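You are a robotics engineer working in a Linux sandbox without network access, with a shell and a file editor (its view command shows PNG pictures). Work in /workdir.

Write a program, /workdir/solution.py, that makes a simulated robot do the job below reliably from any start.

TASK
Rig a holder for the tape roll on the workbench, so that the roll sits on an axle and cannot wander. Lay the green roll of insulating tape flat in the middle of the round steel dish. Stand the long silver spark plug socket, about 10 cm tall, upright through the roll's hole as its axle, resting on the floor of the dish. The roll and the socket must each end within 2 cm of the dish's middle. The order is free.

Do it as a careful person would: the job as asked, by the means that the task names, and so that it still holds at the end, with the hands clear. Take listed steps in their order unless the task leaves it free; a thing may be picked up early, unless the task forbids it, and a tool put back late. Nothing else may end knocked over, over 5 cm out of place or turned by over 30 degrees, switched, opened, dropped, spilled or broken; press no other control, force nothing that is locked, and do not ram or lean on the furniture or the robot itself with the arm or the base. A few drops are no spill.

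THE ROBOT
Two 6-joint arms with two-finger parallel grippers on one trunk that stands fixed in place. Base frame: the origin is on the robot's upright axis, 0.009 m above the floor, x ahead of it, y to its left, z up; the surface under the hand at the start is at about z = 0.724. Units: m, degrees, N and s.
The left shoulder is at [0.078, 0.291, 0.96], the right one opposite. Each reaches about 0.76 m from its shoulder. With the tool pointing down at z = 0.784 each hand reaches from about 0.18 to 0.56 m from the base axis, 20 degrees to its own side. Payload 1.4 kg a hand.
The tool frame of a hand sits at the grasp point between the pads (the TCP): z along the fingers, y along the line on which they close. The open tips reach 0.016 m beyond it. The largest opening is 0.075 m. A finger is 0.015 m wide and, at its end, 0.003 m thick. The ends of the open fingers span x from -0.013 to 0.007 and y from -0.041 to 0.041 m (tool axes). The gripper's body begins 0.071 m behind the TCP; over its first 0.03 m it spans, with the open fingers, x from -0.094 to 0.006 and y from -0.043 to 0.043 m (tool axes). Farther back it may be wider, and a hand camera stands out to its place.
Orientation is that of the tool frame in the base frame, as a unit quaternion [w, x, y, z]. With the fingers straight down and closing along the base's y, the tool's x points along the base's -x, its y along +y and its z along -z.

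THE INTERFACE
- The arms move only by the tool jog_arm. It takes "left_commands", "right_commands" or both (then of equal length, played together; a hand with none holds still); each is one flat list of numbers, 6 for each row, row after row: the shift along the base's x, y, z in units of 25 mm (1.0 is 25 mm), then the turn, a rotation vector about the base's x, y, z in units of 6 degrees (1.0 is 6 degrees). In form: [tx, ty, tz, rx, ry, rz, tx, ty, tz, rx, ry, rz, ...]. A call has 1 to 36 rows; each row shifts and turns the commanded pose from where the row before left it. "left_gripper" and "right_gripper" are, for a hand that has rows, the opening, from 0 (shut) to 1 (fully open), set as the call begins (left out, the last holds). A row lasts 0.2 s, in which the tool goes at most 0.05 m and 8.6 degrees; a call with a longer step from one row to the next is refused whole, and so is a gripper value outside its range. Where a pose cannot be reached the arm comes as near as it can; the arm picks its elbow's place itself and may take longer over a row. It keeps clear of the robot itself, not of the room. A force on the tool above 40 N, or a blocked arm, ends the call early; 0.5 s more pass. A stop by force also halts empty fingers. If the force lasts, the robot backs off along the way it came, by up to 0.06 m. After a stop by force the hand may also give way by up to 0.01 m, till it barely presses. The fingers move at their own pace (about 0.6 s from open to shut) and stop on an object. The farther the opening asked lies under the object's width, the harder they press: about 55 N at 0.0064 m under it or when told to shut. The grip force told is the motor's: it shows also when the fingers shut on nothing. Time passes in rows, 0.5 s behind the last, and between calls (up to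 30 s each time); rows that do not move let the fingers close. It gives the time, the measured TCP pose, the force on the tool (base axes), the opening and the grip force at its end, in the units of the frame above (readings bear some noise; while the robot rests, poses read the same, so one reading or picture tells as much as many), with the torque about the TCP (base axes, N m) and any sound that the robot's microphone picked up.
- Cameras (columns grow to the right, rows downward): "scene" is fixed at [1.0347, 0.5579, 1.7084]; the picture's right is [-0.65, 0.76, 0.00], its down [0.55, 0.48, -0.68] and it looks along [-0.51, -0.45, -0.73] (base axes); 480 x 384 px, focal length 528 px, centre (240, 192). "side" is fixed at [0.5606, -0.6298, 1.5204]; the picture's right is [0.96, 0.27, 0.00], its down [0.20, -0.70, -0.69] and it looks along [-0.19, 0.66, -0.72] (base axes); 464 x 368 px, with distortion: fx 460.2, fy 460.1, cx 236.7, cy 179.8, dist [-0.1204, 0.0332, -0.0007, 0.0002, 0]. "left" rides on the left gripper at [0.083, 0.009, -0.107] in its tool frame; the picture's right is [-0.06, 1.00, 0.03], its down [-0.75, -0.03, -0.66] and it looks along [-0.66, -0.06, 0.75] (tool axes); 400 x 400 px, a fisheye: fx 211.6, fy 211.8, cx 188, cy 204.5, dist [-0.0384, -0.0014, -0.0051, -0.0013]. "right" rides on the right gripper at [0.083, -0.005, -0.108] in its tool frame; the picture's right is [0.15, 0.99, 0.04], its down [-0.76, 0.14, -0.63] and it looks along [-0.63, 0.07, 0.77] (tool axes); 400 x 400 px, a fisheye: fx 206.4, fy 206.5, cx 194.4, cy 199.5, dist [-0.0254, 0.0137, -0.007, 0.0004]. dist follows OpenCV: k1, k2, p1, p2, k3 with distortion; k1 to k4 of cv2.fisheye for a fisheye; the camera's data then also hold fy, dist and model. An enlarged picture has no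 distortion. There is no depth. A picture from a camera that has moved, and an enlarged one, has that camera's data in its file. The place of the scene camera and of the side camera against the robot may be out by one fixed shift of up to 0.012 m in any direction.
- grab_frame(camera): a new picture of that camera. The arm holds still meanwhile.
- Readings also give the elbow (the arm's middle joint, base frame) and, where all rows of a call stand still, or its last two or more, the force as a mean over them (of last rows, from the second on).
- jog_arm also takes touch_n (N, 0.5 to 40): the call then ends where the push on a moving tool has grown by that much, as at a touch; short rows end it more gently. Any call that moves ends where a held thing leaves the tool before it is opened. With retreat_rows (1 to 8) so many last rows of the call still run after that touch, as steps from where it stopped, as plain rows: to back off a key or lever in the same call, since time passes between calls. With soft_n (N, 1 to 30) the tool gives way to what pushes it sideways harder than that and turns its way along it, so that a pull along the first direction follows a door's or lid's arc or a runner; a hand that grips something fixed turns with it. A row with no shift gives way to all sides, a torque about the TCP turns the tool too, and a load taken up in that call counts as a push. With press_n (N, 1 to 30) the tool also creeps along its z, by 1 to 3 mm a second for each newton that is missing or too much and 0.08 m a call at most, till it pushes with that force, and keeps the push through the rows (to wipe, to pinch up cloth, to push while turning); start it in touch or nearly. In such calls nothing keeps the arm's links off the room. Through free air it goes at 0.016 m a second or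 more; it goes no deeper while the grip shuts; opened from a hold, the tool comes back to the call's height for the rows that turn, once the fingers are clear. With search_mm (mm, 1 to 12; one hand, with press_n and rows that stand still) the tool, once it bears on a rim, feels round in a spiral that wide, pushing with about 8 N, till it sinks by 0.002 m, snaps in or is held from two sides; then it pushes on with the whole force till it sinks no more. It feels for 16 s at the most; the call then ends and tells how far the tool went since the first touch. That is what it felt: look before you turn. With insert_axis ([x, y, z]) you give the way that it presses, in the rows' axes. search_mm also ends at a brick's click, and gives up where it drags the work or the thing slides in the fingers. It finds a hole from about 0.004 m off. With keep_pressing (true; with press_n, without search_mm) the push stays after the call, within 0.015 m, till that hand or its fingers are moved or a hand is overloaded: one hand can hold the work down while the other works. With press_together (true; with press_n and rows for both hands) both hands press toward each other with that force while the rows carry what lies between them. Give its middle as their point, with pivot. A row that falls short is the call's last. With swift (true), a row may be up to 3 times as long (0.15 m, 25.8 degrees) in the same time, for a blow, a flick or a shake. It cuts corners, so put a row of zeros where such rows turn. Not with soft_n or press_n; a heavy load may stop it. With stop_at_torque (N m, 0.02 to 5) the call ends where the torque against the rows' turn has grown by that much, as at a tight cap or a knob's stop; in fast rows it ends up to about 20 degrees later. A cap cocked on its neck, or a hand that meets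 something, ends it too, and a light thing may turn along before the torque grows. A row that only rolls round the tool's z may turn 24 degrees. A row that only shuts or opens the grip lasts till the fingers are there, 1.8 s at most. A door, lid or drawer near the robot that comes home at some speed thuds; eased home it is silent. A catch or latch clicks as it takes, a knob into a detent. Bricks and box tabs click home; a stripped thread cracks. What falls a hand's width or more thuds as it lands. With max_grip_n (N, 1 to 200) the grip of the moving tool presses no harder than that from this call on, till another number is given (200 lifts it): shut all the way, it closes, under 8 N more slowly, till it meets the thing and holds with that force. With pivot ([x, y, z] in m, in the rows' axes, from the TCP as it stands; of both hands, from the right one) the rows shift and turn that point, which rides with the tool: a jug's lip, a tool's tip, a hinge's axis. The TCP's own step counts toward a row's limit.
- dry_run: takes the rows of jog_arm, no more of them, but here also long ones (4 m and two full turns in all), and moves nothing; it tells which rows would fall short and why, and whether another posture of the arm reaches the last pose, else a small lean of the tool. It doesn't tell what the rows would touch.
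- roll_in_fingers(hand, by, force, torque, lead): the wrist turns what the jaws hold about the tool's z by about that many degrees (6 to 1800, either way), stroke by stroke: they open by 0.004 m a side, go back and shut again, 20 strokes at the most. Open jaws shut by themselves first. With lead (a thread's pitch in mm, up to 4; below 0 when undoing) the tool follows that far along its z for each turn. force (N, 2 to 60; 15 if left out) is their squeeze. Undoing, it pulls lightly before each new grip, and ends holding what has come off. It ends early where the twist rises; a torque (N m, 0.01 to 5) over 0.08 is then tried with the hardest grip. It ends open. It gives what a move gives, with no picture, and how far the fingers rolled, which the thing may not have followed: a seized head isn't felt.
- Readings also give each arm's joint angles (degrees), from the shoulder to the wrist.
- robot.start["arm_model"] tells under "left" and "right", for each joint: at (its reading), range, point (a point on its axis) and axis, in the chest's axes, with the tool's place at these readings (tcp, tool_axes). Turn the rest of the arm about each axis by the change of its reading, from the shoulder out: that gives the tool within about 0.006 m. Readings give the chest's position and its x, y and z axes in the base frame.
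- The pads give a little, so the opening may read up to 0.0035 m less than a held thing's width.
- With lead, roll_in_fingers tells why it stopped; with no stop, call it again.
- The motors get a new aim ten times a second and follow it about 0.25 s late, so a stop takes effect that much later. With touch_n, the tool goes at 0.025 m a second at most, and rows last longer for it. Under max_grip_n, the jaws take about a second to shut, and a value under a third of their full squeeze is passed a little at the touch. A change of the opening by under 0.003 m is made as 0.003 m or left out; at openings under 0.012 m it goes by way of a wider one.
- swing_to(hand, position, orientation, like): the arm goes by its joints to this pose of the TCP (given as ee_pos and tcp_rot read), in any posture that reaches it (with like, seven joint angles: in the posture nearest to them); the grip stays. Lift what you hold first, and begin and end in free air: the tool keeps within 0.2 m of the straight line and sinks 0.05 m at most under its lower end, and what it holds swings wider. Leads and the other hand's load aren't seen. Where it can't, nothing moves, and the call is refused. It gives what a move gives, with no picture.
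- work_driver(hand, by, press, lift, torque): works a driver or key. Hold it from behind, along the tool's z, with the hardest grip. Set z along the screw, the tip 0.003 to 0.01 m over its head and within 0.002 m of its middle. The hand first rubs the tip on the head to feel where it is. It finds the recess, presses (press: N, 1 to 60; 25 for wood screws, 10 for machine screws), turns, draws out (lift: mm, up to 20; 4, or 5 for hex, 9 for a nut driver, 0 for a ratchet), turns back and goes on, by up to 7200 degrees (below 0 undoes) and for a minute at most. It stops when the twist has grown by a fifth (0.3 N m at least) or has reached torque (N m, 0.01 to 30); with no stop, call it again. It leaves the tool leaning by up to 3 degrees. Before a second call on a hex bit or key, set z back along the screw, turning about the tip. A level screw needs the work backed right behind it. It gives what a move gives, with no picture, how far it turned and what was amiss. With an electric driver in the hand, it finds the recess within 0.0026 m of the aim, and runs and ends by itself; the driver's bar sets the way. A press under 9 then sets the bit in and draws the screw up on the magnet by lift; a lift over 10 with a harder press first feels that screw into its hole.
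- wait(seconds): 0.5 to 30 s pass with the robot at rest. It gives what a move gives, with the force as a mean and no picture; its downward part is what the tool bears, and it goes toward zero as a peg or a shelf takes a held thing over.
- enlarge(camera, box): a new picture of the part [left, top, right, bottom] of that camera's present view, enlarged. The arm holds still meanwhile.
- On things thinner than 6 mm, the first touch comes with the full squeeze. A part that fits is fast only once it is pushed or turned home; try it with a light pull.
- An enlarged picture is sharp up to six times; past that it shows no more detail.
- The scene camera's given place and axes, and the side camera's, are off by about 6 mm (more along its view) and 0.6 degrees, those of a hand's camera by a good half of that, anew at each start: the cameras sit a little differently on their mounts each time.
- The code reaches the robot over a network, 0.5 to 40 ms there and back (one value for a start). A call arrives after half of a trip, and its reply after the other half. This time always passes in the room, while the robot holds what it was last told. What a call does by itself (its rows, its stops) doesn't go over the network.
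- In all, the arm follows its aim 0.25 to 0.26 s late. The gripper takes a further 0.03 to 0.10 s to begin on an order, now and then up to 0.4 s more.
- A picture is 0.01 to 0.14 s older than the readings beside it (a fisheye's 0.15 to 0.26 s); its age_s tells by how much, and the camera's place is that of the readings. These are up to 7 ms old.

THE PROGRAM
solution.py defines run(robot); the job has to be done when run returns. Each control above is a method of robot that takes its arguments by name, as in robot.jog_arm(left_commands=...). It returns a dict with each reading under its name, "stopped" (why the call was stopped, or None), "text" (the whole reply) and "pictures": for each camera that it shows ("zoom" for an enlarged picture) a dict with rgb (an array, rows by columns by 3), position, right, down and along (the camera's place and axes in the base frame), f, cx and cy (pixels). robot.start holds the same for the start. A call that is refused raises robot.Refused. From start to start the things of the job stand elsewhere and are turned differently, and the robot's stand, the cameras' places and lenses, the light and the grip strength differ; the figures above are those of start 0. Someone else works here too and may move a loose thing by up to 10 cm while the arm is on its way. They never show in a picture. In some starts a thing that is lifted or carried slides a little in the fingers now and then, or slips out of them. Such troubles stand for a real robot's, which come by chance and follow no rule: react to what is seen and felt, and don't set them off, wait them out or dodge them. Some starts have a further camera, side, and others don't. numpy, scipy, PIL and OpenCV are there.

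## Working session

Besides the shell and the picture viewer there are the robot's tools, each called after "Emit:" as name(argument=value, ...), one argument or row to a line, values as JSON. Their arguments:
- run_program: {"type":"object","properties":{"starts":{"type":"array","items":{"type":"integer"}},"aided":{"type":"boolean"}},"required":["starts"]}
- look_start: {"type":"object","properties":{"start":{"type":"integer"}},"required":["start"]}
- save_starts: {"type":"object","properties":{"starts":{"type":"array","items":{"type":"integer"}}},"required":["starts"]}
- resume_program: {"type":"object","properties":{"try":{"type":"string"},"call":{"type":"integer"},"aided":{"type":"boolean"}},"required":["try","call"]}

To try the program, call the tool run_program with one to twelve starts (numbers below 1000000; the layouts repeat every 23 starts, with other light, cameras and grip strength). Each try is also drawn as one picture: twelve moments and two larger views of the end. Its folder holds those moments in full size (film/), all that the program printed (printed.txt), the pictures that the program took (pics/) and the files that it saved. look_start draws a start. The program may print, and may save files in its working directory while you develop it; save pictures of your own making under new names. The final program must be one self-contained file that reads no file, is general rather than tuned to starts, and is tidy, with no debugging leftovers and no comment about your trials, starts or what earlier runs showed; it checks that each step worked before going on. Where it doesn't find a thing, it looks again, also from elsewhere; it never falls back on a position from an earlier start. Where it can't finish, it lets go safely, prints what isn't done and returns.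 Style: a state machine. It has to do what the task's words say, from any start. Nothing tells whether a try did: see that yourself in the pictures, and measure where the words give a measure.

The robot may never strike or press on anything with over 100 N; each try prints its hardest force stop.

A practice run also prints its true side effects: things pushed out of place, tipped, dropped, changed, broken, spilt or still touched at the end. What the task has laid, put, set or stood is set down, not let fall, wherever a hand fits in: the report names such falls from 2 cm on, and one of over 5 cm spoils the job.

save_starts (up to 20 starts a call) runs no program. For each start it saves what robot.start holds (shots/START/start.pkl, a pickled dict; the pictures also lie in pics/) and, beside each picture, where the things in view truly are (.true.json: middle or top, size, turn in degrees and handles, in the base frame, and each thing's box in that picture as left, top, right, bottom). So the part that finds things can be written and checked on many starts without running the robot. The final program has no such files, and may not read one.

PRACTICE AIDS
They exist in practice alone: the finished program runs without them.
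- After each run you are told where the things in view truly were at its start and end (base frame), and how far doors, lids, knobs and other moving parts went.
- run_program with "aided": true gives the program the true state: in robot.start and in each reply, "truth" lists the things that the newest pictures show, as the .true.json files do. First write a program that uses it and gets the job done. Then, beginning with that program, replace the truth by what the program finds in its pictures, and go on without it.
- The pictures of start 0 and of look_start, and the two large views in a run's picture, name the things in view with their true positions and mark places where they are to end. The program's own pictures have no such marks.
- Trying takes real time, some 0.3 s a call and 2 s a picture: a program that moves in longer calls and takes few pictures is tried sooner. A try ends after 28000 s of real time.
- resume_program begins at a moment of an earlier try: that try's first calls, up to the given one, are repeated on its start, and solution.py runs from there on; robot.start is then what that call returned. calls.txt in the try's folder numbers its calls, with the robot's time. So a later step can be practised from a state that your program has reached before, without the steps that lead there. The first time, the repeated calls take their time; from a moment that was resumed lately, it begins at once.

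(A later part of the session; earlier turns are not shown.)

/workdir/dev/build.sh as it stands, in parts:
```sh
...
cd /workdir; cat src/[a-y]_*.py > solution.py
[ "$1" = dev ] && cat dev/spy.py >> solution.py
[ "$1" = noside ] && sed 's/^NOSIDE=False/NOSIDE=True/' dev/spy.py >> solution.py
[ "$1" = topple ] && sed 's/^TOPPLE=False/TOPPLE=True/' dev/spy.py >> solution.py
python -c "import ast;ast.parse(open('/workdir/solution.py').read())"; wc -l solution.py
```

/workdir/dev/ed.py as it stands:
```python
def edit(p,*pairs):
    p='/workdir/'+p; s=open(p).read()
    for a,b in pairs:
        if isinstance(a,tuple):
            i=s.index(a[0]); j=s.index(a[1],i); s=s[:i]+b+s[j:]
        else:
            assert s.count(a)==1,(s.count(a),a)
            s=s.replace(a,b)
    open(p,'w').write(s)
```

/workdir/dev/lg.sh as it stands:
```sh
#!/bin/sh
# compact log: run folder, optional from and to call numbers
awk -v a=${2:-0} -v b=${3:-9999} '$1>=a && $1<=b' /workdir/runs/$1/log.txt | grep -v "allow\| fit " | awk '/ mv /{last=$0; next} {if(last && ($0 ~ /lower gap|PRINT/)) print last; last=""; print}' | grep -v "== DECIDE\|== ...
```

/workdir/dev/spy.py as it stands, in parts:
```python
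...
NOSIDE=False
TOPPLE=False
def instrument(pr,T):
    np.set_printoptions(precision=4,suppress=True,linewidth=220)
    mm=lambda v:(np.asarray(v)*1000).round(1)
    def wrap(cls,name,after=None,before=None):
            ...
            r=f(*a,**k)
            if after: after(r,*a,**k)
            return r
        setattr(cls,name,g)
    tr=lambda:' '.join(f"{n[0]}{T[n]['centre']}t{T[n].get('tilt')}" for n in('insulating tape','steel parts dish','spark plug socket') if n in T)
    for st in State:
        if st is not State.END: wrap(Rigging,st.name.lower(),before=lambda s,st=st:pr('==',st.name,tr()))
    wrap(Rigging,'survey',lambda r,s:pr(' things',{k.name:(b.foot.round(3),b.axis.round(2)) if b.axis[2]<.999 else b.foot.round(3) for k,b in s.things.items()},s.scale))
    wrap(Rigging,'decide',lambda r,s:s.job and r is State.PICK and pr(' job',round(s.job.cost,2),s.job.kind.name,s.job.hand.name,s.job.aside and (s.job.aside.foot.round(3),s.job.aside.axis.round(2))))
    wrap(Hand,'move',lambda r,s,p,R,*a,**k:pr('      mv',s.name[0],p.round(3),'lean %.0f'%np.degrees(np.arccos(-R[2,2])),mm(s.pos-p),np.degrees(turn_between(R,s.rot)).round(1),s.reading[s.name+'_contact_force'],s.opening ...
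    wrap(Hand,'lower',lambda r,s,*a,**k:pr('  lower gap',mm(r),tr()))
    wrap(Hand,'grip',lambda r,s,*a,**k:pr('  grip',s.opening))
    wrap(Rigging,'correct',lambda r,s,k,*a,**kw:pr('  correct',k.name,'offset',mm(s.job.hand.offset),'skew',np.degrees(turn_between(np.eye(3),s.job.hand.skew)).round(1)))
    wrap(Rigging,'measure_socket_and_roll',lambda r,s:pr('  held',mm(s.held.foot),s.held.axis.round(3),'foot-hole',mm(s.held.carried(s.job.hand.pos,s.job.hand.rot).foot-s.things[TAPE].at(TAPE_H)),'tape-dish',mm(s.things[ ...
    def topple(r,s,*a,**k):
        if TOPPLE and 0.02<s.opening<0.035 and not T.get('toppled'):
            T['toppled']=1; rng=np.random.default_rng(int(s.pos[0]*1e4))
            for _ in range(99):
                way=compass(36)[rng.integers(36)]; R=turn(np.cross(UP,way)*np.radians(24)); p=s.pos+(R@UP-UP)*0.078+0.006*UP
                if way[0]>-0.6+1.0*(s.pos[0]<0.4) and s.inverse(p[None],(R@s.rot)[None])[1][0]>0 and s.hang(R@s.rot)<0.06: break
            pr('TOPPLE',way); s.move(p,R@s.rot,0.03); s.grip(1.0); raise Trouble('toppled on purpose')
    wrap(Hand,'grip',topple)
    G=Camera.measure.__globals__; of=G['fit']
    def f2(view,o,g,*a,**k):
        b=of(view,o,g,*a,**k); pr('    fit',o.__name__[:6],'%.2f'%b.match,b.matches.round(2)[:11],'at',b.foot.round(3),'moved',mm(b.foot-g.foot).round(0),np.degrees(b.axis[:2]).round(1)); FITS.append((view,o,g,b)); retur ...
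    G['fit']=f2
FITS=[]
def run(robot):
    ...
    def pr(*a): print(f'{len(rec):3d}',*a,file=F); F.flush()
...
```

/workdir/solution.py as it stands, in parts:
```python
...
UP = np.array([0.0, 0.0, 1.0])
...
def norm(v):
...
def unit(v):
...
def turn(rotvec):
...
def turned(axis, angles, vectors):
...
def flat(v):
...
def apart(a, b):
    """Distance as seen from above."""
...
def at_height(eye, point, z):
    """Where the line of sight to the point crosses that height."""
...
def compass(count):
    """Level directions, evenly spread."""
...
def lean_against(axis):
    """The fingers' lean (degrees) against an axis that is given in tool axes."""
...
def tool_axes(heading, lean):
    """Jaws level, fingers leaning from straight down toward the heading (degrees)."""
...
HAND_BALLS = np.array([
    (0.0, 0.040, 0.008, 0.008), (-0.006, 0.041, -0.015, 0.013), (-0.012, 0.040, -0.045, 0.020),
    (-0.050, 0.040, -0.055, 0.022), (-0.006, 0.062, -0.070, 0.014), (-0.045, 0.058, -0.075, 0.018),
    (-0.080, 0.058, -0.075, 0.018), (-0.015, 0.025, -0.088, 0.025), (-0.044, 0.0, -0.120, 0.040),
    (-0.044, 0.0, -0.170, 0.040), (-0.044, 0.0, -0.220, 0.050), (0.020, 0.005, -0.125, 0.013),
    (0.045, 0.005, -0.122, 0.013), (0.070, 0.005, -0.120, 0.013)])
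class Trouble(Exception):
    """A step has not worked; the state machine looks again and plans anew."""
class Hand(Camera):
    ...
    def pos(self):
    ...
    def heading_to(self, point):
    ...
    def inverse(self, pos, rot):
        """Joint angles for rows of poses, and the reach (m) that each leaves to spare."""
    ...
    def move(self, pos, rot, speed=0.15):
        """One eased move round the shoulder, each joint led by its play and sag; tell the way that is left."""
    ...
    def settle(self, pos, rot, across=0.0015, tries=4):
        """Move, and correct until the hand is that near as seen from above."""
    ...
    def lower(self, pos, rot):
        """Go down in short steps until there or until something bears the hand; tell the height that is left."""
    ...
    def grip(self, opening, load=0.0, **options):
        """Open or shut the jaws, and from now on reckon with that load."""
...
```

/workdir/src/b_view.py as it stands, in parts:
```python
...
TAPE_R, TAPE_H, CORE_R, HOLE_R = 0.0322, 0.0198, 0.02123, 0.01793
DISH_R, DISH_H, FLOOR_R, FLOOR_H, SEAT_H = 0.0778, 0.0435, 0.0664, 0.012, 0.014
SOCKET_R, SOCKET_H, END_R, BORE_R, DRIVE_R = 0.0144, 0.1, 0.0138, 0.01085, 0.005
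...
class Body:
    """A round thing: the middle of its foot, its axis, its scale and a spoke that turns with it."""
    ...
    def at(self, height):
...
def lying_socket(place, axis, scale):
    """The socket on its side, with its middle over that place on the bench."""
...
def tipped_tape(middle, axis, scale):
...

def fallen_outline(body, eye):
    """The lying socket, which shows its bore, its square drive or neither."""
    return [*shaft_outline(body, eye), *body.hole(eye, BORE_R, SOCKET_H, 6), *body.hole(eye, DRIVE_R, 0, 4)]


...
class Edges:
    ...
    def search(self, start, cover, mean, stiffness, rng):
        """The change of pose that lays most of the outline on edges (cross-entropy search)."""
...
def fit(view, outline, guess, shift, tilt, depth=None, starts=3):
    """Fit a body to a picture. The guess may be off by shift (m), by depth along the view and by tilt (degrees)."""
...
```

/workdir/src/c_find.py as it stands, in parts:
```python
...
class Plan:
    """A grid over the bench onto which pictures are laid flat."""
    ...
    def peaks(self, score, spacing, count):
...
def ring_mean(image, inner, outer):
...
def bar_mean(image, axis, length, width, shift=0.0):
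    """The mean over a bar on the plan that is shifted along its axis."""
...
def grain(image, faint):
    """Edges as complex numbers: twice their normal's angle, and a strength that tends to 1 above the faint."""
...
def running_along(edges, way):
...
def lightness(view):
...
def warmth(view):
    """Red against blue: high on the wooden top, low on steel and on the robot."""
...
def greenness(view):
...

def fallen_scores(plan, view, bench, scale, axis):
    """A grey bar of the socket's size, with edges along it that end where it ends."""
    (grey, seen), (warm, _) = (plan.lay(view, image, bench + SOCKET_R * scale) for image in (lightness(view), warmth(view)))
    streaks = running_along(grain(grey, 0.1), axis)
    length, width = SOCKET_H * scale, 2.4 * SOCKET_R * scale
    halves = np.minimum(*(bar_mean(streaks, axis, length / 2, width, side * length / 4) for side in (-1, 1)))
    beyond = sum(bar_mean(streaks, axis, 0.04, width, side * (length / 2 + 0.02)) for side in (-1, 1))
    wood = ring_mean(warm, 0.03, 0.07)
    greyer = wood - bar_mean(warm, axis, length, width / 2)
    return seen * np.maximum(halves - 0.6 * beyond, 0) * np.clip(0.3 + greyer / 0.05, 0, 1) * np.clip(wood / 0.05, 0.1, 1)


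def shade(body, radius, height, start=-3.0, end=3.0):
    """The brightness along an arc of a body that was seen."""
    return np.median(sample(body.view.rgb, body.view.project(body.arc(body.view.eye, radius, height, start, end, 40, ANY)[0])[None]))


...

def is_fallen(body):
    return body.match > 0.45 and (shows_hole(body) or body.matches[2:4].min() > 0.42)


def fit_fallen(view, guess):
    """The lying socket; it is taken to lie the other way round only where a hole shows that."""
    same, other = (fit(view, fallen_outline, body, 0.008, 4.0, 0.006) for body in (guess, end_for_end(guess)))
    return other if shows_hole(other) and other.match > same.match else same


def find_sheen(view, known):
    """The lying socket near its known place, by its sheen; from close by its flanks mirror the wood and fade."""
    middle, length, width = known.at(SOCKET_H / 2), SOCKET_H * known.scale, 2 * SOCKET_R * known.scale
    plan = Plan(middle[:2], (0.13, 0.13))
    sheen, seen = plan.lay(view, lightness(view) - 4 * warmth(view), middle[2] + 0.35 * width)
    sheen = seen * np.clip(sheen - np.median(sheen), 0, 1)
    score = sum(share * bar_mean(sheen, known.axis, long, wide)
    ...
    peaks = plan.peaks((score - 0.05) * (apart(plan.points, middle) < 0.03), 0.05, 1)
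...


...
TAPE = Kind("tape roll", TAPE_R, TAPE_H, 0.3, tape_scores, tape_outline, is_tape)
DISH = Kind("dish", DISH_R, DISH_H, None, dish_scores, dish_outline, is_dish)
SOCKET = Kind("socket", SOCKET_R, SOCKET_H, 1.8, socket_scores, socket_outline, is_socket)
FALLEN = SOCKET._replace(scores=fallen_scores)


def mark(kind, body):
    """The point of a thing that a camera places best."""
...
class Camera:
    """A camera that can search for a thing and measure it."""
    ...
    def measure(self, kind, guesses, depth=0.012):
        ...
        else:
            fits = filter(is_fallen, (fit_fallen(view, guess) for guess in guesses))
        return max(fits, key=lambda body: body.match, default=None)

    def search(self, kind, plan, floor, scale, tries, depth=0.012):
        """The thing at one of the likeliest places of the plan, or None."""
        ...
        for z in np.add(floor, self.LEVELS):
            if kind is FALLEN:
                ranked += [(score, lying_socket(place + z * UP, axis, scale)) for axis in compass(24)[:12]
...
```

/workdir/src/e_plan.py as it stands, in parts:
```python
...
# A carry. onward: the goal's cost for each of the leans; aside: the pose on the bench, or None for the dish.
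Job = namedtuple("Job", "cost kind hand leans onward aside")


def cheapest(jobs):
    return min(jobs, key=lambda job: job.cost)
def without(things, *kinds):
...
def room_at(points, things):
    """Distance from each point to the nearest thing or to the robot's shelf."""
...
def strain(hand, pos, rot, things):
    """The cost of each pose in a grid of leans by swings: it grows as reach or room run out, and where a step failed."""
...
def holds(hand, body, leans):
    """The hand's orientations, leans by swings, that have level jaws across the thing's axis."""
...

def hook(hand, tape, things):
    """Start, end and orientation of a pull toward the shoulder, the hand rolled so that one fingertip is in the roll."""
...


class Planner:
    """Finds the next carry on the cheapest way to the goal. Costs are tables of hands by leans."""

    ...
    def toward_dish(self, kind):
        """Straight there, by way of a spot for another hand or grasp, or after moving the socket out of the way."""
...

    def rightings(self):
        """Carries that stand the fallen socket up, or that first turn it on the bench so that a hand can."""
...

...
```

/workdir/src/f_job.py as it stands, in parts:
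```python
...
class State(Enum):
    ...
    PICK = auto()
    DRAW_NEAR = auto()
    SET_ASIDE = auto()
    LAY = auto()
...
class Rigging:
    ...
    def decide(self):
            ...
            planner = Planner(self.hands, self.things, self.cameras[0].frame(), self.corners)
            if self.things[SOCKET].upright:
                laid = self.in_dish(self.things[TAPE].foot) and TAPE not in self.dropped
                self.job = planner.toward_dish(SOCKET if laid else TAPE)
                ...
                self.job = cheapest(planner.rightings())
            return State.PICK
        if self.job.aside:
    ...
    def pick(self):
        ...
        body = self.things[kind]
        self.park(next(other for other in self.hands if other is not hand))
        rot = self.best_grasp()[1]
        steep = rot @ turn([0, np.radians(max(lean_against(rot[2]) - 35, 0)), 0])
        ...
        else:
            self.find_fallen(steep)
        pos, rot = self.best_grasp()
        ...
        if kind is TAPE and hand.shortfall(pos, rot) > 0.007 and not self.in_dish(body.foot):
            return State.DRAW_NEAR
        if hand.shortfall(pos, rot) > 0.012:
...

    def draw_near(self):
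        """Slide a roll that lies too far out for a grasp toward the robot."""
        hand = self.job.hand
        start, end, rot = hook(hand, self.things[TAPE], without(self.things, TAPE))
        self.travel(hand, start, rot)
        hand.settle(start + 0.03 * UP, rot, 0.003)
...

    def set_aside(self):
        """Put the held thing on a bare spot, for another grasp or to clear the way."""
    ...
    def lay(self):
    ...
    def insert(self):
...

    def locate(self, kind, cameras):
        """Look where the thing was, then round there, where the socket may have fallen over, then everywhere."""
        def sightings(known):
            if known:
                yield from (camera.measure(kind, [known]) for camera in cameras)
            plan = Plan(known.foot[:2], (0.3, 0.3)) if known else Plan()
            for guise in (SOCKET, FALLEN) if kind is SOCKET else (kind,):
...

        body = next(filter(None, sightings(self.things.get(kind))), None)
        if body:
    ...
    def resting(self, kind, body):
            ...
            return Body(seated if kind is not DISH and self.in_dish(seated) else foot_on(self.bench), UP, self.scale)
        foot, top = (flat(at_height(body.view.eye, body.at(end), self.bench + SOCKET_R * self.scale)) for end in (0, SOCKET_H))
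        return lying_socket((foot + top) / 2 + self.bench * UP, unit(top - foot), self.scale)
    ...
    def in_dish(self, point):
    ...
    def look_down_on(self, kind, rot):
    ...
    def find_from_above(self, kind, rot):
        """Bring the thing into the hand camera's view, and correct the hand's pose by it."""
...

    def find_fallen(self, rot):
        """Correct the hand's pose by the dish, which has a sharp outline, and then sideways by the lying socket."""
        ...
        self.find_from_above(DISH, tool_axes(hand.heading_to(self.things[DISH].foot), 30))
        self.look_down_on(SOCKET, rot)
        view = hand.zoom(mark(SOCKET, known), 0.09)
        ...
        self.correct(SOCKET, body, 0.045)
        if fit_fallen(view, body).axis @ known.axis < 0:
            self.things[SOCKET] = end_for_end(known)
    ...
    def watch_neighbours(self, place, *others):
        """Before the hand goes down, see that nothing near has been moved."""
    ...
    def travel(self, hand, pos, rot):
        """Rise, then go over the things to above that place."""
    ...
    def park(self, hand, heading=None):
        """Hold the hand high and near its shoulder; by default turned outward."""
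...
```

```bash
cd /workdir && python - <<'E'
import sys; sys.path.insert(0,'dev')
from ed import edit
edit('src/b_view.py',
("def fallen_outline(body, eye):","def lying_outline(body, eye):"))
edit('src/c_find.py',
(('def fallen_scores(','def shade('),'''def lying_guesses(plan, view, bench, scale, count):
    """Scores and poses of grey bars of the socket's size, with edges along them that end where they end."""
    (grey, seen), (warm, _) = (plan.lay(view, image, bench + SOCKET_R * scale) for image in (lightness(view), warmth(view)))
    length, width = SOCKET_H * scale, 2.4 * SOCKET_R * scale
    edges, wood = grain(grey, 0.1), ring_mean(warm, 0.03, 0.07)
    for axis in compass(24)[:12]:
        streaks = running_along(edges, axis)
        halves = np.minimum(*(bar_mean(streaks, axis, length / 2, width, side * length / 4) for side in (-1, 1)))
        beyond = sum(bar_mean(streaks, axis, 0.04, width, side * (length / 2 + 0.02)) for side in (-1, 1))
        greyer = wood - bar_mean(warm, axis, length, width / 2)
        scores = seen * np.maximum(halves - 0.6 * beyond, 0) * np.clip(0.3 + greyer / 0.05, 0, 1) * np.clip(wood / 0.05, 0.1, 1)
        for score, place in plan.peaks(scores, 0.05, count):
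            yield score, lying_socket(place + bench * UP, axis, scale)


def tipped_guesses(plan, view, bench, scale, count):
    """Scores and places of green spots that may be the roll on its tread or leaning on something."""
    radius = TAPE_R * scale
    green, seen = plan.lay(view, greenness(view), bench + radius)
    spot = ring_mean(green, 0, radius)
    scores = seen * (spot - ring_mean(green, 1.7 * radius, 2.2 * radius)) * np.clip(0.6 + spot / 0.2, 0, 1)
    for score, place in plan.peaks(scores, 0.06, count):
        yield score, tipped_tape(place + (bench + radius) * UP, unit(flat(view.eye - place)), scale)


'''),
("def is_fallen(body):","def is_lying(body):"),
("def fit_fallen(view, guess):","def fit_lying(view, guess):"),
("fit(view, fallen_outline, body","fit(view, lying_outline, body"),
("def find_sheen(view, known):",'''def fit_tipped(view, guess):
    """The roll at any slant, begun from axes all round the line of sight."""
    middle = guess.at(TAPE_H / 2)
    sight = unit(view.eye - middle)
    aside = turned(sight, np.arange(8) * np.pi / 4, unit(np.cross(sight, UP)))
    guesses = [tipped_tape(middle, axis, guess.scale) for slant in (0.45, 1.0, 2.4) for axis in unit(sight + slant * aside)]
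    best = max((fit(view, tape_outline, body, 0.005, 10, 0.012, starts=1) for body in guesses), key=lambda body: body.match)
    return fit(view, tape_outline, best, 0.003, 5, 0.012)


def find_sheen(view, known):'''),
("FALLEN = SOCKET._replace(scores=fallen_scores)\n",'''
# How the things are found once they have fallen over.
Fallen = namedtuple("Fallen", "guesses fit passes")
FALLEN = {TAPE: Fallen(tipped_guesses, fit_tipped, is_tape), SOCKET: Fallen(lying_guesses, fit_lying, is_lying)}
'''),
("filter(is_fallen, (fit_fallen(view, guess) for guess in guesses))","filter(FALLEN[kind].passes, (FALLEN[kind].fit(view, guess) for guess in guesses))"),
("tries, depth=0.012):","tries, depth=0.012, fallen=False):"),
(("            if kind is FALLEN:","            else:\n                ranked"),'''            if fallen:
                ranked += FALLEN[kind].guesses(plan, view, z, scale, tries)
'''))
edit('src/e_plan.py',
(("def hook(hand, tape, things):","class Planner"),'''def stroke(hand, start, end, things):
    """The best way to move one fingertip between two points, the hand rolled so that the other stays above it."""
    leans = np.arange(30.0, 69, 2)
    rot = (holds(hand, Body(start), leans)[:, :, None] @ turn(np.outer([-0.7, 0.7], UP))).reshape(len(leans), -1, 3, 3)
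    tip = rot @ (HAND_BALLS[0, :3] * [1, 0, 1]) - rot[..., 1] * np.sign(rot[..., 2:, 1]) * HAND_BALLS[0, 1]
    cost = strain(hand, start - tip, rot, things) + strain(hand, end - tip, rot, without(things, TAPE)) + 0.1 * leans[:, None]
    best = np.unravel_index(np.argmin(cost), cost.shape)
    return Stroke(cost[best], TAPE, hand, start - tip[best], end - tip[best], rot[best])


def hook(hand, things):
    """A pull toward the shoulder with a fingertip in the roll's hole."""
    hole = things[TAPE].at(0.8 * TAPE_H)
    return stroke(hand, hole, hole + 0.06 * unit(flat(hand.base - hole)), without(things, TAPE))


'''),
('''Job = namedtuple("Job", "cost kind hand leans onward aside")
''','''Job = namedtuple("Job", "cost kind hand leans onward aside")
# A level move of the TCP from start to end that shifts the roll with one fingertip.
Stroke = namedtuple("Stroke", "cost kind hand start end rot")
'''),
('''    def rightings(self):''','''    def flattenings(self):
        """Pushes on the top of the tipped roll that lay it over, to a side where there is room for it."""
        tape = self.things[TAPE]
        middle = mark(TAPE, tape)
        top = middle + TAPE_R * tape.scale * unit(UP - tape.axis * tape.axis[2]) - 0.008 * UP
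        for way in np.outer([-1, 1], unit(flat(tape.axis))):
            cramped = max(0.04 - room_at(middle + 0.04 * way, without(self.things, TAPE)), 0)
            for hand in self.hands:
                push = stroke(hand, top - 0.04 * way, top + 0.02 * way, self.things)
                yield push._replace(cost=push.cost + 200 * cramped)

    def rightings(self):'''))
edit('src/f_job.py',
("    DRAW_NEAR = auto()\n","    TIP_OVER = auto()\n    STROKE = auto()\n"),
(("            if self.things[SOCKET].upright:\n                laid","            return State.PICK"),'''            if not self.things[TAPE].upright:
                self.job = cheapest(planner.flattenings())
                return State.TIP_OVER
            if self.things[SOCKET].upright:
                laid = self.in_dish(self.things[TAPE].foot) and TAPE not in self.dropped
                self.job = planner.toward_dish(SOCKET if laid else TAPE)
            else:
                self.job = cheapest(planner.rightings())
'''),
("            self.find_fallen(steep)","            self.find_lying(steep)"),
("            return State.DRAW_NEAR","            self.job = hook(hand, self.things)\n            return State.STROKE"),
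(("    def draw_near(self):","    def set_aside"),'''    def tip_over(self):
        """Get ready to push a roll flat that has come to stand on its tread."""
        self.take_bearings()
        self.watch_neighbours(self.job.start)
        return State.STROKE

    def stroke(self):
        """Push the roll flat, or draw it within reach of a grasp."""
        _, _, hand, start, end, rot = self.job
        self.travel(hand, start, rot)
        hand.settle(start + 0.03 * UP, rot, 0.003)
        gap = hand.lower(start, rot)
        if gap > 0.02:
            raise Trouble("the finger did not get down to the roll")
        hand.move(end + gap * UP, rot, 0.03)
        return State.WITHDRAW

'''),
("        self.park(next(other for other in self.hands if other is not hand))\n        rot = self.best","        rot = self.best"),
('''        hand = self.job.hand
        above = flat(''','''        hand = self.job.hand
        self.park(next(other for other in self.hands if other is not hand))
        above = flat('''),
(("    def locate(self, kind, cameras):","        def sightings"),'''    def locate(self, kind, cameras):
        """Look where the thing was, then round there, where it may have fallen over, then everywhere."""
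'''),
(("            plan = Plan(known.foot[:2], (0.3, 0.3)) if known","        body = next("),'''            for plan in [Plan(known.foot[:2], (0.3, 0.3)), Plan()] if known else [Plan()]:
                for fallen in (False, True) if kind in FALLEN else (False,):
                    for camera in cameras:
                        yield camera.search(kind, plan, self.bench, self.scale, 3 if known else 5, fallen=fallen)

'''),
('''        foot, top = (flat(at_height''','''        if kind is TAPE:
            rise = self.scale * (TAPE_R * norm(flat(body.axis)) + TAPE_H / 2 * abs(body.axis[2]))
            low, high = (at_height(body.view.eye, mark(kind, body), self.bench + seat * self.scale + rise) for seat in (0, SEAT_H))
            return tipped_tape(high if self.in_dish(high) else low, body.axis, self.scale)
        foot, top = (flat(at_height'''),
(("    def find_fallen(self, rot):","        self.look_down_on(SOCKET"),'''    def take_bearings(self):
        """Correct the hand's pose by the dish, whose outline is sharp from every side."""
        self.find_from_above(DISH, tool_axes(self.job.hand.heading_to(self.things[DISH].foot), 30))

    def find_lying(self, rot):
        """Correct the hand's pose by the dish, and then sideways by the lying socket."""
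        hand, known = self.job.hand, self.things[SOCKET]
        self.take_bearings()
'''),
("if fit_fallen(view, body)","if fit_lying(view, body)"))
edit('dev/spy.py',
("TOPPLE=False\n","TOPPLE=False\nDROP=False\n"),
("s.job and r is State.PICK and pr(","pr(' job',round(s.job.cost,2),'stroke',s.job.hand.name,s.job.start,s.job.end) if r is State.TIP_OVER else s.job and r is State.PICK and pr("),
("    G=Camera.measure",'''    def drop(s,*a,**k):
        if DROP and not T.get('dropped'):
            T['dropped']=1; h=s.job.hand; rng=np.random.default_rng(int(h.pos[0]*1e5)); mode=rng.integers(5); d=s.things[DISH].foot
            for _ in range(999):
                way=compass(36)[rng.integers(36)]
                if mode<3: c=d+way*(rng.uniform(.115,.25) if mode<2 else rng.uniform(0,.03))+UP*(0.04 if mode<2 else 0.06); ln=lean_against(s.held.axis)-90
                else: c=d+way*(0.06 if mode==3 else 0.095)*s.scale+UP*0.08; ln=lean_against(s.held.axis)
                R=tool_axes(h.heading_to(c)+rng.uniform(-1,1)*(150 if mode<3 else 30),ln); p=c-R@s.held.at(TAPE_H/2)
                if h.inverse(p[None],R[None])[1][0]>0.01 and h.inverse(p[None]+.1*UP,R[None])[1][0]>0 and apart(c,s.things[SOCKET].foot)>.1 and c[0]>.33 and (mode>2 or strain(h,p[None,None],R[None,None],without(s.things,TAPE))[0,0]<2): break
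                if _%200==199: mode=(mode+1)%5
            pr('DROP',mode,c); s.travel(h,p,R); h.settle(p,R,.004); h.grip(1.0); raise Trouble('dropped on purpose %d'%mode)
    wrap(Rigging,'lay',before=drop)
    G=Camera.measure'''),
("        b=of(view,o,g,*a,**k); pr(","        b=of(view,o,g,*a,**k)\n        if k.get('starts')==1: return b\n        pr("))
edit('dev/build.sh',('python -c',"""[ "$1" = drop ] && sed 's/^DROP=False/DROP=True/' dev/spy.py >> solution.py\npython -c"""))
E
sh dev/build.sh drop; grep -n "fallen" src/*.py | cut -c1-170
```

```text
1493 solution.py
src/c_find.py:205:# How the things are found once they have fallen over.
src/c_find.py:252:    def search(self, kind, plan, floor, scale, tries, depth=0.012, fallen=False):
src/c_find.py:256:            if fallen:
src/e_plan.py:5:ANY_LEANS = np.arange(-138.0, 139, 4)  # the same, for standing a fallen socket up
src/e_plan.py:155:        """Carries that stand the fallen socket up, or that first turn it on the bench so that a hand can."""
src/f_job.py:236:        """Look where the thing was, then round there, where it may have fallen over, then everywhere."""
src/f_job.py:241:                for fallen in (False, True) if kind in FALLEN else (False,):
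src/f_job.py:243:                        yield camera.search(kind, plan, self.bench, self.scale, 3 if known else 5, fallen=fallen)
```

Emit:
run_program(
  starts=[27,29,31,43,45,23],
  aided=true,
)

```text
start 27: the program ran to its end; ended at 202 s after 228 calls; force stops 0; side effects: none; picture: runs/022_start27/film.png
truly, at the start (base frame, m): insulating tape middle [0.536, -0.149, 0.813], turned 122.0 degrees; steel parts dish middle [0.456, 0.184, 0.825], turned -171.0 degrees; spark plug socket middle [0.517, -0.036, 0.854], turned 37.0 degrees; ratchet middle [0.581, -0.536, 0.82], turned -95.0 degrees; socket middle [0.705, -0.407, 0.818], turned -134.0 degrees; extension bar middle [0.704, -0.561, 0.813], turned -82.0 degrees
truly, at the end (base frame, m): insulating tape middle [0.528, 0.148, 0.828], turned 114.0 degrees; steel parts dish middle [0.526, 0.145, 0.825], turned -147.0 degrees; spark plug socket middle [0.529, 0.146, 0.869], turned 45.0 degrees; ratchet middle [0.581, -0.536, 0.82], turned -95.0 degrees
truly, parts that move: jack stand release lever turns from 0 (shut) to 48 (open) degrees: -0 at the start, -0 to -0 on the way, -0 at the end
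LAY: dropped on purpose 4
Done: the roll lies in the middle of the dish and the socket stands through it.

start 29: the program ran to its end; ended at 215 s after 243 calls; force stops 0; side effects: none; picture: runs/022_start29/film.png
truly, at the start (base frame, m): insulating tape middle [0.46, -0.049, 0.812], turned 61.0 degrees; steel parts dish middle [0.661, -0.013, 0.824], turned -80.0 degrees; spark plug socket middle [0.431, 0.038, 0.853], turned 148.0 degrees; ratchet middle [0.569, -0.532, 0.82], turned -108.0 degrees; socket middle [0.673, -0.455, 0.817], turned -129.0 degrees; plastic tub middle [0.769, -0.251, 0.849], turned -53.0 degrees; extension bar middle [0.683, -0.581, 0.812], turned -113.0 degrees
truly, at the end (base frame, m): insulating tape middle [0.622, 0.069, 0.827], turned -81.0 degrees; steel parts dish middle [0.622, 0.067, 0.824], turned -80.0 degrees; spark plug socket middle [0.624, 0.067, 0.868], turned 160.0 degrees; ratchet middle [0.569, -0.532, 0.82], turned -108.0 degrees
truly, parts that move: jack stand release lever turns from 0 (shut) to 48 (open) degrees: -0 at the start, -0 to -0 on the way, -0 at the end; jack stand post slides from 0 (shut) to 140 (open) mm: 27.6 at the start, 27.6 to 27.6 on the way, 27.6 at the end
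PICK: stopped in row 8 (right hand): the held thing left the tool; the commanded pose is now the measured one
LAY: dropped on purpose 4
Done: the roll lies in the middle of the dish and the socket stands through it.

start 31: the program ran to its end; ended at 180 s after 194 calls; force stops 0; side effects: none; picture: runs/022_start31/film.png
truly, at the start (base frame, m): insulating tape middle [0.503, 0.251, 0.802], turned -163.0 degrees; steel parts dish middle [0.519, 0.466, 0.814], turned 100.0 degrees; spark plug socket middle [0.402, 0.373, 0.842], turned 38.0 degrees; new spark plug middle [0.528, -0.343, 0.805], turned -36.0 degrees; spark plug carton middle [0.533, -0.336, 0.802], turned -126.0 degrees; wire brush middle [0.493, -0.412, 0.811], turned -86.0 degrees; ratchet middle [0.468, -0.086, 0.809], turned -98.0 degrees; new air filter middle [0.588, -0.432, 0.802], turned -96.0 degrees; extension bar middle [0.573, -0.136, 0.801], turned -76.0 degrees; funnel middle [0.691, -0.254, 0.86], turned -116.0 degrees; socket middle [0.557, -0.013, 0.806], turned -50.0 degrees; spare jack stand release lever middle [0.726, -0.451, 0.976], turned to -0.0 degrees (shut 0.0, open 48.0); spare jack stand middle [0.767, -0.469, 0.921], turned -82.0 degrees; spare jack stand post middle [0.765, -0.469, 1.004], slid to -0.0 (shut 0.0, open 0.139)
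truly, at the end (base frame, m): insulating tape middle [0.517, 0.447, 0.816], turned 15.0 degrees; steel parts dish middle [0.519, 0.448, 0.814], turned 103.0 degrees; spark plug socket middle [0.52, 0.447, 0.857], turned 43.0 degrees; wire brush middle [0.493, -0.412, 0.811], turned -86.0 degrees; new spark plug middle [0.528, -0.343, 0.805], turned -36.0 degrees; spark plug carton middle [0.533, -0.336, 0.802], turned -126.0 degrees; new air filter middle [0.588, -0.432, 0.802], turned -96.0 degrees
truly, parts that move: spare jack stand release lever turns from 0 (shut) to 48 (open) degrees: -0 at the start, -0 to -0 on the way, -0 at the end; spare jack stand post slides from 0 (shut) to 139 (open) mm: -0 at the start, -0 to -0 on the way, -0 at the end
LAY: dropped on purpose 1
Done: the roll lies in the middle of the dish and the socket stands through it.

start 43: the program ran to its end; ended at 126 s after 143 calls; force stops 0; side effects: none; picture: runs/022_start43/film.png
truly, at the start (base frame, m): insulating tape middle [0.359, -0.02, 0.755], turned 152.0 degrees; steel parts dish middle [0.672, -0.014, 0.766], turned 72.0 degrees; spark plug socket middle [0.483, 0.084, 0.792], turned 78.0 degrees; ratchet middle [0.265, -0.306, 0.761], turned -147.0 degrees; socket middle [0.41, -0.319, 0.759], turned -173.0 degrees; extension bar middle [0.318, -0.407, 0.754], turned -128.0 degrees; new spark plug middle [0.182, -0.499, 0.758], turned -55.0 degrees; spark plug carton middle [0.189, -0.495, 0.754], turned -145.0 degrees
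truly, at the end (base frame, m): insulating tape middle [0.669, -0.014, 0.768], turned 125.0 degrees; steel parts dish middle [0.669, -0.015, 0.766], turned 72.0 degrees; spark plug socket middle [0.671, -0.017, 0.806], turned 60.0 degrees; ratchet middle [0.265, -0.306, 0.761], turned -147.0 degrees; socket middle [0.41, -0.319, 0.759], turned -173.0 degrees; extension bar middle [0.318, -0.407, 0.754], turned -128.0 degrees; new spark plug middle [0.182, -0.499, 0.758], turned -55.0 degrees; spark plug carton middle [0.189, -0.495, 0.754], turned -145.0 degrees
truly, parts that move: jack stand release lever turns from 0 (shut) to 48 (open) degrees: -0 at the start, -0 to -0 on the way, -0 at the end; jack stand post slides from 0 (shut) to 129 (open) mm: 25.4 at the start, 25.4 to 25.4 on the way, 25.4 at the end; red mower front right wheel turns from 0 (shut) to 360 (open) degrees: -0 at the start, -0 to -0 on the way, -0 at the end
LAY: dropped on purpose 3
Done: the roll lies in the middle of the dish and the socket stands through it.

start 45: the program ran to its end; ended at 128 s after 140 calls; force stops 0; side effects: none; picture: runs/022_start45/film.png
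truly, at the start (base frame, m): insulating tape middle [0.411, -0.159, 0.732], turned 154.0 degrees; steel parts dish middle [0.621, 0.133, 0.743], turned -145.0 degrees; spark plug socket middle [0.525, -0.018, 0.769], turned -73.0 degrees; socket middle [0.348, -0.402, 0.736], turned -130.0 degrees; ratchet middle [0.251, -0.381, 0.739], turned -103.0 degrees; extension bar middle [0.279, -0.525, 0.732], turned 174.0 degrees
truly, at the end (base frame, m): insulating tape middle [0.624, 0.134, 0.745], turned -146.0 degrees; steel parts dish middle [0.621, 0.133, 0.743], turned -145.0 degrees; spark plug socket middle [0.625, 0.133, 0.782], turned -56.0 degrees; extension bar middle [0.279, -0.525, 0.732], turned 174.0 degrees; ratchet middle [0.251, -0.381, 0.739], turned -103.0 degrees; socket middle [0.348, -0.402, 0.736], turned -130.0 degrees; funnel middle [0.225, -0.687, 0.779], turned -147.0 degrees; new spark plug middle [0.082, -0.545, 0.735], turned -107.0 degrees; spark plug carton middle [0.09, -0.547, 0.732], turned 163.0 degrees; lid middle [0.33, -0.799, 0.93], turned -95.0 degrees; spare jack stand release lever middle [0.127, -0.78, 0.891], turned to -0.0 degrees (shut 0.0, open 48.0); motor oil bottle middle [0.33, -0.799, 0.83], turned -95.0 degrees; new air filter middle [0.059, -0.672, 0.748], turned -146.0 degrees; spare jack stand post middle [0.137, -0.818, 0.917], slid to -0.0 (shut 0.0, open 0.127); wire brush middle [0.017, -0.593, 0.743], turned -136.0 degrees; spare jack stand middle [0.138, -0.819, 0.841], turned -132.0 degrees
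truly, parts that move: spare jack stand release lever turns from 0 (shut) to 48 (open) degrees: -0 at the start, -0 to -0 on the way, -0 at the end; spare jack stand post slides from 0 (shut) to 127 (open) mm: -0 at the start, -0 to -0 on the way, -0 at the end
LAY: dropped on purpose 3
Done: the roll lies in the middle of the dish and the socket stands through it.

start 23: the program ran to its end; ended at 125 s after 147 calls; force stops 0; side effects: none; picture: runs/022_start23/film.png
truly, at the start (base frame, m): insulating tape middle [0.474, -0.107, 0.733], turned 21.0 degrees; steel parts dish middle [0.619, 0.069, 0.744], turned 29.0 degrees; spark plug socket middle [0.344, -0.024, 0.77], turned -142.0 degrees; socket middle [0.399, -0.437, 0.737], turned -102.0 degrees; ratchet middle [0.262, -0.4, 0.739], turned -139.0 degrees; extension bar middle [0.317, -0.494, 0.733], turned -170.0 degrees; plastic tub middle [0.721, -0.174, 0.769], turned -112.0 degrees
truly, at the end (base frame, m): insulating tape middle [0.622, 0.067, 0.746], turned -154.0 degrees; steel parts dish middle [0.619, 0.069, 0.744], turned 29.0 degrees; spark plug socket middle [0.624, 0.064, 0.783], turned -120.0 degrees; extension bar middle [0.317, -0.494, 0.733], turned -170.0 degrees; ratchet middle [0.262, -0.4, 0.739], turned -139.0 degrees; socket middle [0.399, -0.437, 0.737], turned -102.0 degrees; new spark plug middle [0.185, -0.639, 0.735], turned -33.0 degrees; spark plug carton middle [0.19, -0.633, 0.732], turned -123.0 degrees; funnel middle [0.308, -0.717, 0.786], turned -117.0 degrees; wire brush middle [0.081, -0.614, 0.742], turned -135.0 degrees; spare jack stand release lever middle [0.217, -0.823, 0.892], turned to -0.0 degrees (shut 0.0,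 open 48.0); new air filter middle [0.145, -0.744, 0.733], turned -106.0 degrees; motor oil bottle middle [0.403, -0.803, 0.831], turned -139.0 degrees; spare jack stand post middle [0.232, -0.86, 0.918], slid to -0.0 (shut 0.0, open 0.127); spare jack stand middle [0.233, -0.861, 0.842], turned -126.0 degrees
truly, parts that move: spare jack stand release lever turns from 0 (shut) to 48 (open) degrees: -0 at the start, -0 to -0 on the way, -0 at the end; spare jack stand post slides from 0 (shut) to 127 (open) mm: -0 at the start, -0 to -0 on the way, -0 at the end
LAY: dropped on purpose 4
Done: the roll lies in the middle of the dish and the socket stands through it.
```

```bash
cd /workdir && for s in 27 29 31 43 45 23; do echo "--- $s"; dev/lg.sh 022_start$s | awk '/DROP/{p=1} p' | grep -v "correct\|== PICK\|== LAY\|grip \|held\|== TIP\|== STROKE" | awk '/job .* socket/{exit} {print}' | head -24 | cut -c1-175; done
```

```text
--- 27
 33 DROP 4 [0.3775 0.1482 0.8834]
 36 PRINT LAY: dropped on purpose 4
 38 == SURVEY i[0.374, 0.132, 0.837]t62 s[0.456, 0.184, 0.825]t0 s[0.517, -0.036, 0.854]t0
 50  things {'tape roll': (array([0.389, 0.147, 0.832]), array([-0.82, -0.34,  0.46])), 'dish': array([0.461, 0.196, 0.803]), 'socket': array([ 0.523, -0.024,  0.803])} 1.0207
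 51  job 3.51 stroke left [0.4129 0.1341 0.8781] [0.3574 0.1112 0.8781]
 65       mv l [0.413 0.134 0.877] lean 30 [ 1.1 -0.3  1.5] [-0.1  0.2  0.3] [-3.5, -0.3, 0.8] 0.0749
 65   lower gap 0.5 i[0.374, 0.132, 0.837]t62 s[0.456, 0.184, 0.825]t0 s[0.517, -0.036, 0.854]t0
 68 == SURVEY i[0.368, 0.103, 0.835]t90 s[0.456, 0.184, 0.825]t0 s[0.517, -0.036, 0.854]t0
 72  things {'tape roll': (array([0.389, 0.129, 0.82 ]), array([-0.33, -0.37,  0.87])), 'dish': array([0.461, 0.196, 0.803]), 'socket': array([ 0.523, -0.024,  0.803])} 1.0207
 73  job 4.03 stroke left [0.4393 0.2109 0.8566] [0.3996 0.1659 0.8566]
 87       mv l [0.439 0.211 0.856] lean 30 [ 0.  -0.1 -2.5] [ 0.1  0.3 -0.4] [-7.0, 2.9, 5.1] 0.0749
 87   lower gap -3.5 i[0.368, 0.103, 0.835]t90 s[0.507, 0.135, 0.844]t30 s[0.517, -0.036, 0.854]t0
 90 == SURVEY i[0.352, 0.079, 0.836]t90 s[0.526, 0.145, 0.825]t0 s[0.517, -0.036, 0.854]t0
105  things {'tape roll': (array([0.366, 0.097, 0.837]), array([-0.75, -0.66, -0.01])), 'dish': array([0.532, 0.158, 0.803]), 'socket': array([ 0.523, -0.024,  0.803])} 1.0207
106  job 3.14 stroke left [0.343  0.0958 0.8811] [0.3883 0.1352 0.8811]
119       mv l [0.343 0.096 0.88 ] lean 30 [-0.  -0.2  0.6] [-0.1  0.1 -0.1] [-1.0, -0.2, 2.1] 0.0749
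119   lower gap -0.4 i[0.352, 0.079, 0.836]t90 s[0.526, 0.145, 0.825]t0 s[0.517, -0.036, 0.854]t0
122 == SURVEY i[0.375, 0.111, 0.813]t0 s[0.526, 0.145, 0.825]t0 s[0.517, -0.036, 0.854]t0
128  things {'tape roll': array([0.381, 0.123, 0.803]), 'dish': array([0.532, 0.158, 0.803]), 'socket': array([ 0.523, -0.024,  0.803])} 1.0207950211678565
129  job 0.0 tape roll left None
147       mv l [0.378 0.124 0.819] lean 28 [ 0.1 -0.3 -0.1] [-0.1 -0.1 -0. ] [0.1, 0.3, 3.6] 0.0749
147   lower gap -1.1 i[0.375, 0.111, 0.813]t0 s[0.526, 0.145, 0.825]t0 s[0.517, -0.036, 0.854]t0
167       mv l [0.527 0.16  0.828] lean 28 [ 7.5 -2.6  6.6] [-0.5 -2.2 -0.1] [-0.5, 0.7, 4.8] 0.0644
167   lower gap 21.3 i[0.532, 0.146, 0.829]t2 s[0.526, 0.145, 0.825]t0 s[0.517, -0.036, 0.854]t0
--- 29
 59 DROP 4 [ 0.5686 -0.0513  0.8845]
 62 PRINT LAY: dropped on purpose 4
 64 == SURVEY i[0.563, -0.077, 0.835]t90 s[0.661, -0.013, 0.824]t0 s[0.431, 0.038, 0.853]t0
 78  things {'tape roll': (array([ 0.553, -0.088,  0.838]), array([ 0.81,  0.59, -0.01])), 'dish': array([ 0.66 , -0.018,  0.804]), 'socket': array([0.43 , 0.036, 0.804])} 1.0
 79  job 6.08 stroke right [ 0.5907 -0.025   0.8851] [ 0.5422 -0.0603  0.8851]
 93       mv r [ 0.591 -0.025  0.884] lean 40 [-0.5  0.5 -2.3] [-0.  -0.   0.1] [1.3, -0.2, 1.8] 0.0745
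 93   lower gap -3.3 i[0.563, -0.077, 0.835]t90 s[0.622, 0.067, 0.824]t0 s[0.431, 0.038, 0.853]t0
 96 == SURVEY i[0.599, -0.125, 0.835]t90 s[0.622, 0.067, 0.824]t0 s[0.431, 0.038, 0.853]t0
113  things {'tape roll': (array([ 0.588, -0.137,  0.838]), array([ 0.81,  0.59, -0.01])), 'dish': array([0.623, 0.062, 0.804]), 'socket': array([0.43 , 0.036, 0.804])} 1.0222
114  job 4.46 stroke right [ 0.5658 -0.1208  0.8851] [ 0.6144 -0.0855  0.8851]
128       mv r [ 0.566 -0.121  0.884] lean 40 [-0.  -0.5 -1.7] [ 0.1  0.1 -0. ] [-0.1, -0.1, 1.4] 0.0745
128   lower gap -2.7 i[0.599, -0.125, 0.835]t90 s[0.622, 0.067, 0.824]t0 s[0.431, 0.038, 0.853]t0
131 == SURVEY i[0.635, -0.088, 0.812]t0 s[0.622, 0.067, 0.824]t0 s[0.431, 0.038, 0.853]t0
137  things {'tape roll': array([ 0.633, -0.094,  0.804]), 'dish': array([0.622, 0.062, 0.804]), 'socket': array([0.43 , 0.036, 0.804])} 1.0222040734643034
138  job 1.55 tape roll right None
157       mv r [ 0.627 -0.096  0.819] lean 50 [-0.4 -0.4 -0.1] [-0.   0.1 -0. ] [-3.8, -1.1, 2.3] 0.0745
157   lower gap -0.2 i[0.635, -0.088, 0.812]t0 s[0.622, 0.067, 0.824]t0 s[0.431, 0.038, 0.853]t0
180       mv r [0.614 0.058 0.825] lean 54 [3.2 2.7 6.8] [ 0.5 -1.   0. ] [-8.9, -5.8, 1.7] 0.0626
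180   lower gap 17.8 i[0.621, 0.069, 0.828]t1 s[0.622, 0.067, 0.824]t0 s[0.431, 0.038, 0.853]t0
183 == SURVEY i[0.622, 0.069, 0.827]t0 s[0.622, 0.067, 0.824]t0 s[0.431, 0.038, 0.853]t0
186  things {'tape roll': array([0.621, 0.064, 0.819]), 'dish': array([0.622, 0.062, 0.804]), 'socket': array([0.43 , 0.036, 0.804])} 1.0222040734643034
--- 31
 32 DROP 1 [0.5193 0.342  0.8304]
 38 PRINT LAY: dropped on purpose 1
 40 == SURVEY i[0.535, 0.372, 0.824]t64 s[0.519, 0.466, 0.814]t0 s[0.402, 0.373, 0.842]t0
 54  things {'tape roll': (array([0.531, 0.372, 0.819]), array([ 0.23, -0.87,  0.44])), 'dish': array([0.517, 0.457, 0.79 ]), 'socket': array([0.401, 0.366, 0.79 ])} 1.0042927
 55  job 3.46 stroke left [0.5211 0.3806 0.8646] [0.5364 0.3226 0.8646]
 68       mv l [0.521 0.381 0.864] lean 30 [ 0.   0.2 -1.3] [-0.1  0.3  0.1] [0.0, 0.5, 1.3] 0.0747
 68   lower gap -2.0 i[0.535, 0.372, 0.824]t64 s[0.519, 0.466, 0.814]t0 s[0.402, 0.373, 0.842]t0
 71 == SURVEY i[0.538, 0.358, 0.824]t90 s[0.52, 0.448, 0.814]t0 s[0.402, 0.373, 0.842]t0
 74  things {'tape roll': (array([0.534, 0.36 , 0.823]), array([ 0.27, -0.96,  0.01])), 'dish': array([0.518, 0.44 , 0.79 ]), 'socket': array([0.401, 0.366, 0.79 ])} 1.0042927
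 75  job 3.46 stroke left [0.5256 0.3539 0.8669] [0.5421 0.2962 0.8669]
 88       mv l [0.526 0.354 0.866] lean 30 [ 0.4 -0.3 -0.1] [-0.2  0.1  0. ] [-2.0, -0.8, 1.7] 0.0747
 88   lower gap -1.1 i[0.538, 0.358, 0.824]t90 s[0.52, 0.448, 0.814]t0 s[0.402, 0.373, 0.842]t0
 91 == SURVEY i[0.548, 0.322, 0.802]t180 s[0.519, 0.448, 0.814]t0 s[0.402, 0.373, 0.842]t0
 97  things {'tape roll': array([0.547, 0.315, 0.79 ]), 'dish': array([0.518, 0.44 , 0.79 ]), 'socket': array([0.401, 0.366, 0.79 ])} 1.0042927644578268
 98  job 0.26 tape roll left None
118       mv l [0.546 0.318 0.807] lean 20 [ 0.5 -0.1  2. ] [ 0.  -0.1  0. ] [1.2, 0.4, 2.7] 0.0747
118   lower gap 1.0 i[0.548, 0.322, 0.802]t180 s[0.519, 0.448, 0.814]t0 s[0.402, 0.373, 0.842]t0
139       mv l [0.514 0.439 0.813] lean 20 [0.5 0.2 6.8] [ 0.1 -0.2  0.3] [-6.4, -1.5, 7.5] 0.0635
139   lower gap 16.7 i[0.517, 0.447, 0.817]t179 s[0.519, 0.448, 0.814]t0 s[0.402, 0.373, 0.842]t0
142 == SURVEY i[0.517, 0.447, 0.816]t180 s[0.519, 0.448, 0.814]t0 s[0.402, 0.373, 0.842]t0
145  things {'tape roll': array([0.516, 0.439, 0.804]), 'dish': array([0.518, 0.44 , 0.79 ]), 'socket': array([0.401, 0.366, 0.79 ])} 1.0042927644578268
--- 43
 31 DROP 3 [ 0.6201 -0.037   0.8243]
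 34 PRINT LAY: dropped on purpose 3
 36 == SURVEY i[0.647, -0.029, 0.768]t0 s[0.672, -0.014, 0.766]t0 s[0.483, 0.084, 0.792]t0
 42  things {'tape roll': array([ 0.644, -0.022,  0.758]), 'dish': array([ 0.669, -0.009,  0.744]), 'socket': array([0.48 , 0.092, 0.744])} 0.9457553194954007
 43  job 9.25 tape roll right None
 63       mv r [ 0.639 -0.026  0.774] lean 52 [3.4 1.2 3.9] [ 0.5 -1.   0.1] [7.6, 2.4, 1.4] 0.0748
 63   lower gap 2.9 i[0.647, -0.029, 0.768]t0 s[0.672, -0.014, 0.766]t0 s[0.483, 0.084, 0.792]t0
 84       mv r [ 0.663 -0.01   0.77 ] lean 55 [2.5 1.6 6.4] [ 0.5 -1.   0. ] [-3.1, -1.5, 4.8] 0.0575
 84   lower gap 21.3 i[0.669, -0.013, 0.77]t3 s[0.669, -0.015, 0.766]t0 s[0.483, 0.084, 0.792]t0
 87 == SURVEY i[0.669, -0.013, 0.768]t0 s[0.669, -0.015, 0.766]t0 s[0.483, 0.084, 0.792]t0
 90  things {'tape roll': array([ 0.667, -0.007,  0.758]), 'dish': array([ 0.667, -0.01 ,  0.744]), 'socket': array([0.48 , 0.092, 0.744])} 0.9457553194954007
--- 45
 31 DROP 3 [0.5908 0.078  0.8067]
 34 PRINT LAY: dropped on purpose 3
 36 == SURVEY i[0.585, 0.081, 0.772]t0 s[0.621, 0.133, 0.743]t0 s[0.525, -0.018, 0.769]t0
 42  things {'tape roll': array([0.569, 0.059, 0.727]), 'dish': array([0.626, 0.12 , 0.727]), 'socket': array([ 0.53 , -0.03 ,  0.727])} 0.9234259139367045
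 43  job 1.18 tape roll left None
 65       mv l [0.566 0.063 0.742] lean 38 [ 0.1  1.2 -0.5] [0.1 0.2 0.2] [-3.3, 0.7, 2.0] 0.0748
 65   lower gap -1.5 i[0.585, 0.081, 0.772]t0 s[0.621, 0.133, 0.743]t0 s[0.525, -0.018, 0.769]t0
 85       mv l [0.619 0.123 0.747] lean 38 [ 4.3 -0.4  6.6] [-0.1 -0.9  0.2] [-3.6, 0.6, 6.1] 0.058
 85   lower gap 20.1 i[0.624, 0.134, 0.747]t1 s[0.621, 0.133, 0.743]t0 s[0.525, -0.018, 0.769]t0
 88 == SURVEY i[0.624, 0.134, 0.745]t0 s[0.621, 0.133, 0.743]t0 s[0.525, -0.018, 0.769]t0
 91  things {'tape roll': array([0.628, 0.121, 0.74 ]), 'dish': array([0.626, 0.12 , 0.727]), 'socket': array([ 0.53 , -0.03 ,  0.727])} 0.9234259139367045
--- 23
 31 DROP 4 [0.6594 0.1447 0.8065]
 34 PRINT LAY: dropped on purpose 4
 36 == SURVEY i[0.663, 0.139, 0.805]t3 s[0.619, 0.069, 0.744]t0 s[0.344, -0.024, 0.77]t0
 46  things {'tape roll': array([0.686, 0.193, 0.726]), 'dish': array([0.616, 0.069, 0.726]), 'socket': array([ 0.341, -0.023,  0.726])} 0.9231191145102432
 47  job 0.28 tape roll left None
 65       mv l [0.681 0.197 0.741] lean 50 [-0.9  0.6 -0.3] [-0.1  0.4 -0. ] [2.9, -0.4, 1.4] 0.0751
 65   lower gap -1.3 i[0.663, 0.139, 0.805]t3 s[0.619, 0.069, 0.744]t0 s[0.344, -0.024, 0.77]t0
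 85       mv l [0.608 0.073 0.747] lean 50 [ 3.5 -1.8  6.2] [-0.5 -0.8 -0. ] [-4.0, 0.4, 4.7] 0.0589
 85   lower gap 20.7 i[0.62, 0.068, 0.747]t178 s[0.619, 0.069, 0.744]t0 s[0.344, -0.024, 0.77]t0
 88 == SURVEY i[0.621, 0.067, 0.746]t180 s[0.619, 0.069, 0.744]t0 s[0.344, -0.024, 0.77]t0
 91  things {'tape roll': array([0.617, 0.068, 0.739]), 'dish': array([0.616, 0.069, 0.726]), 'socket': array([ 0.341, -0.023,  0.726])} 0.9231191145102432
```

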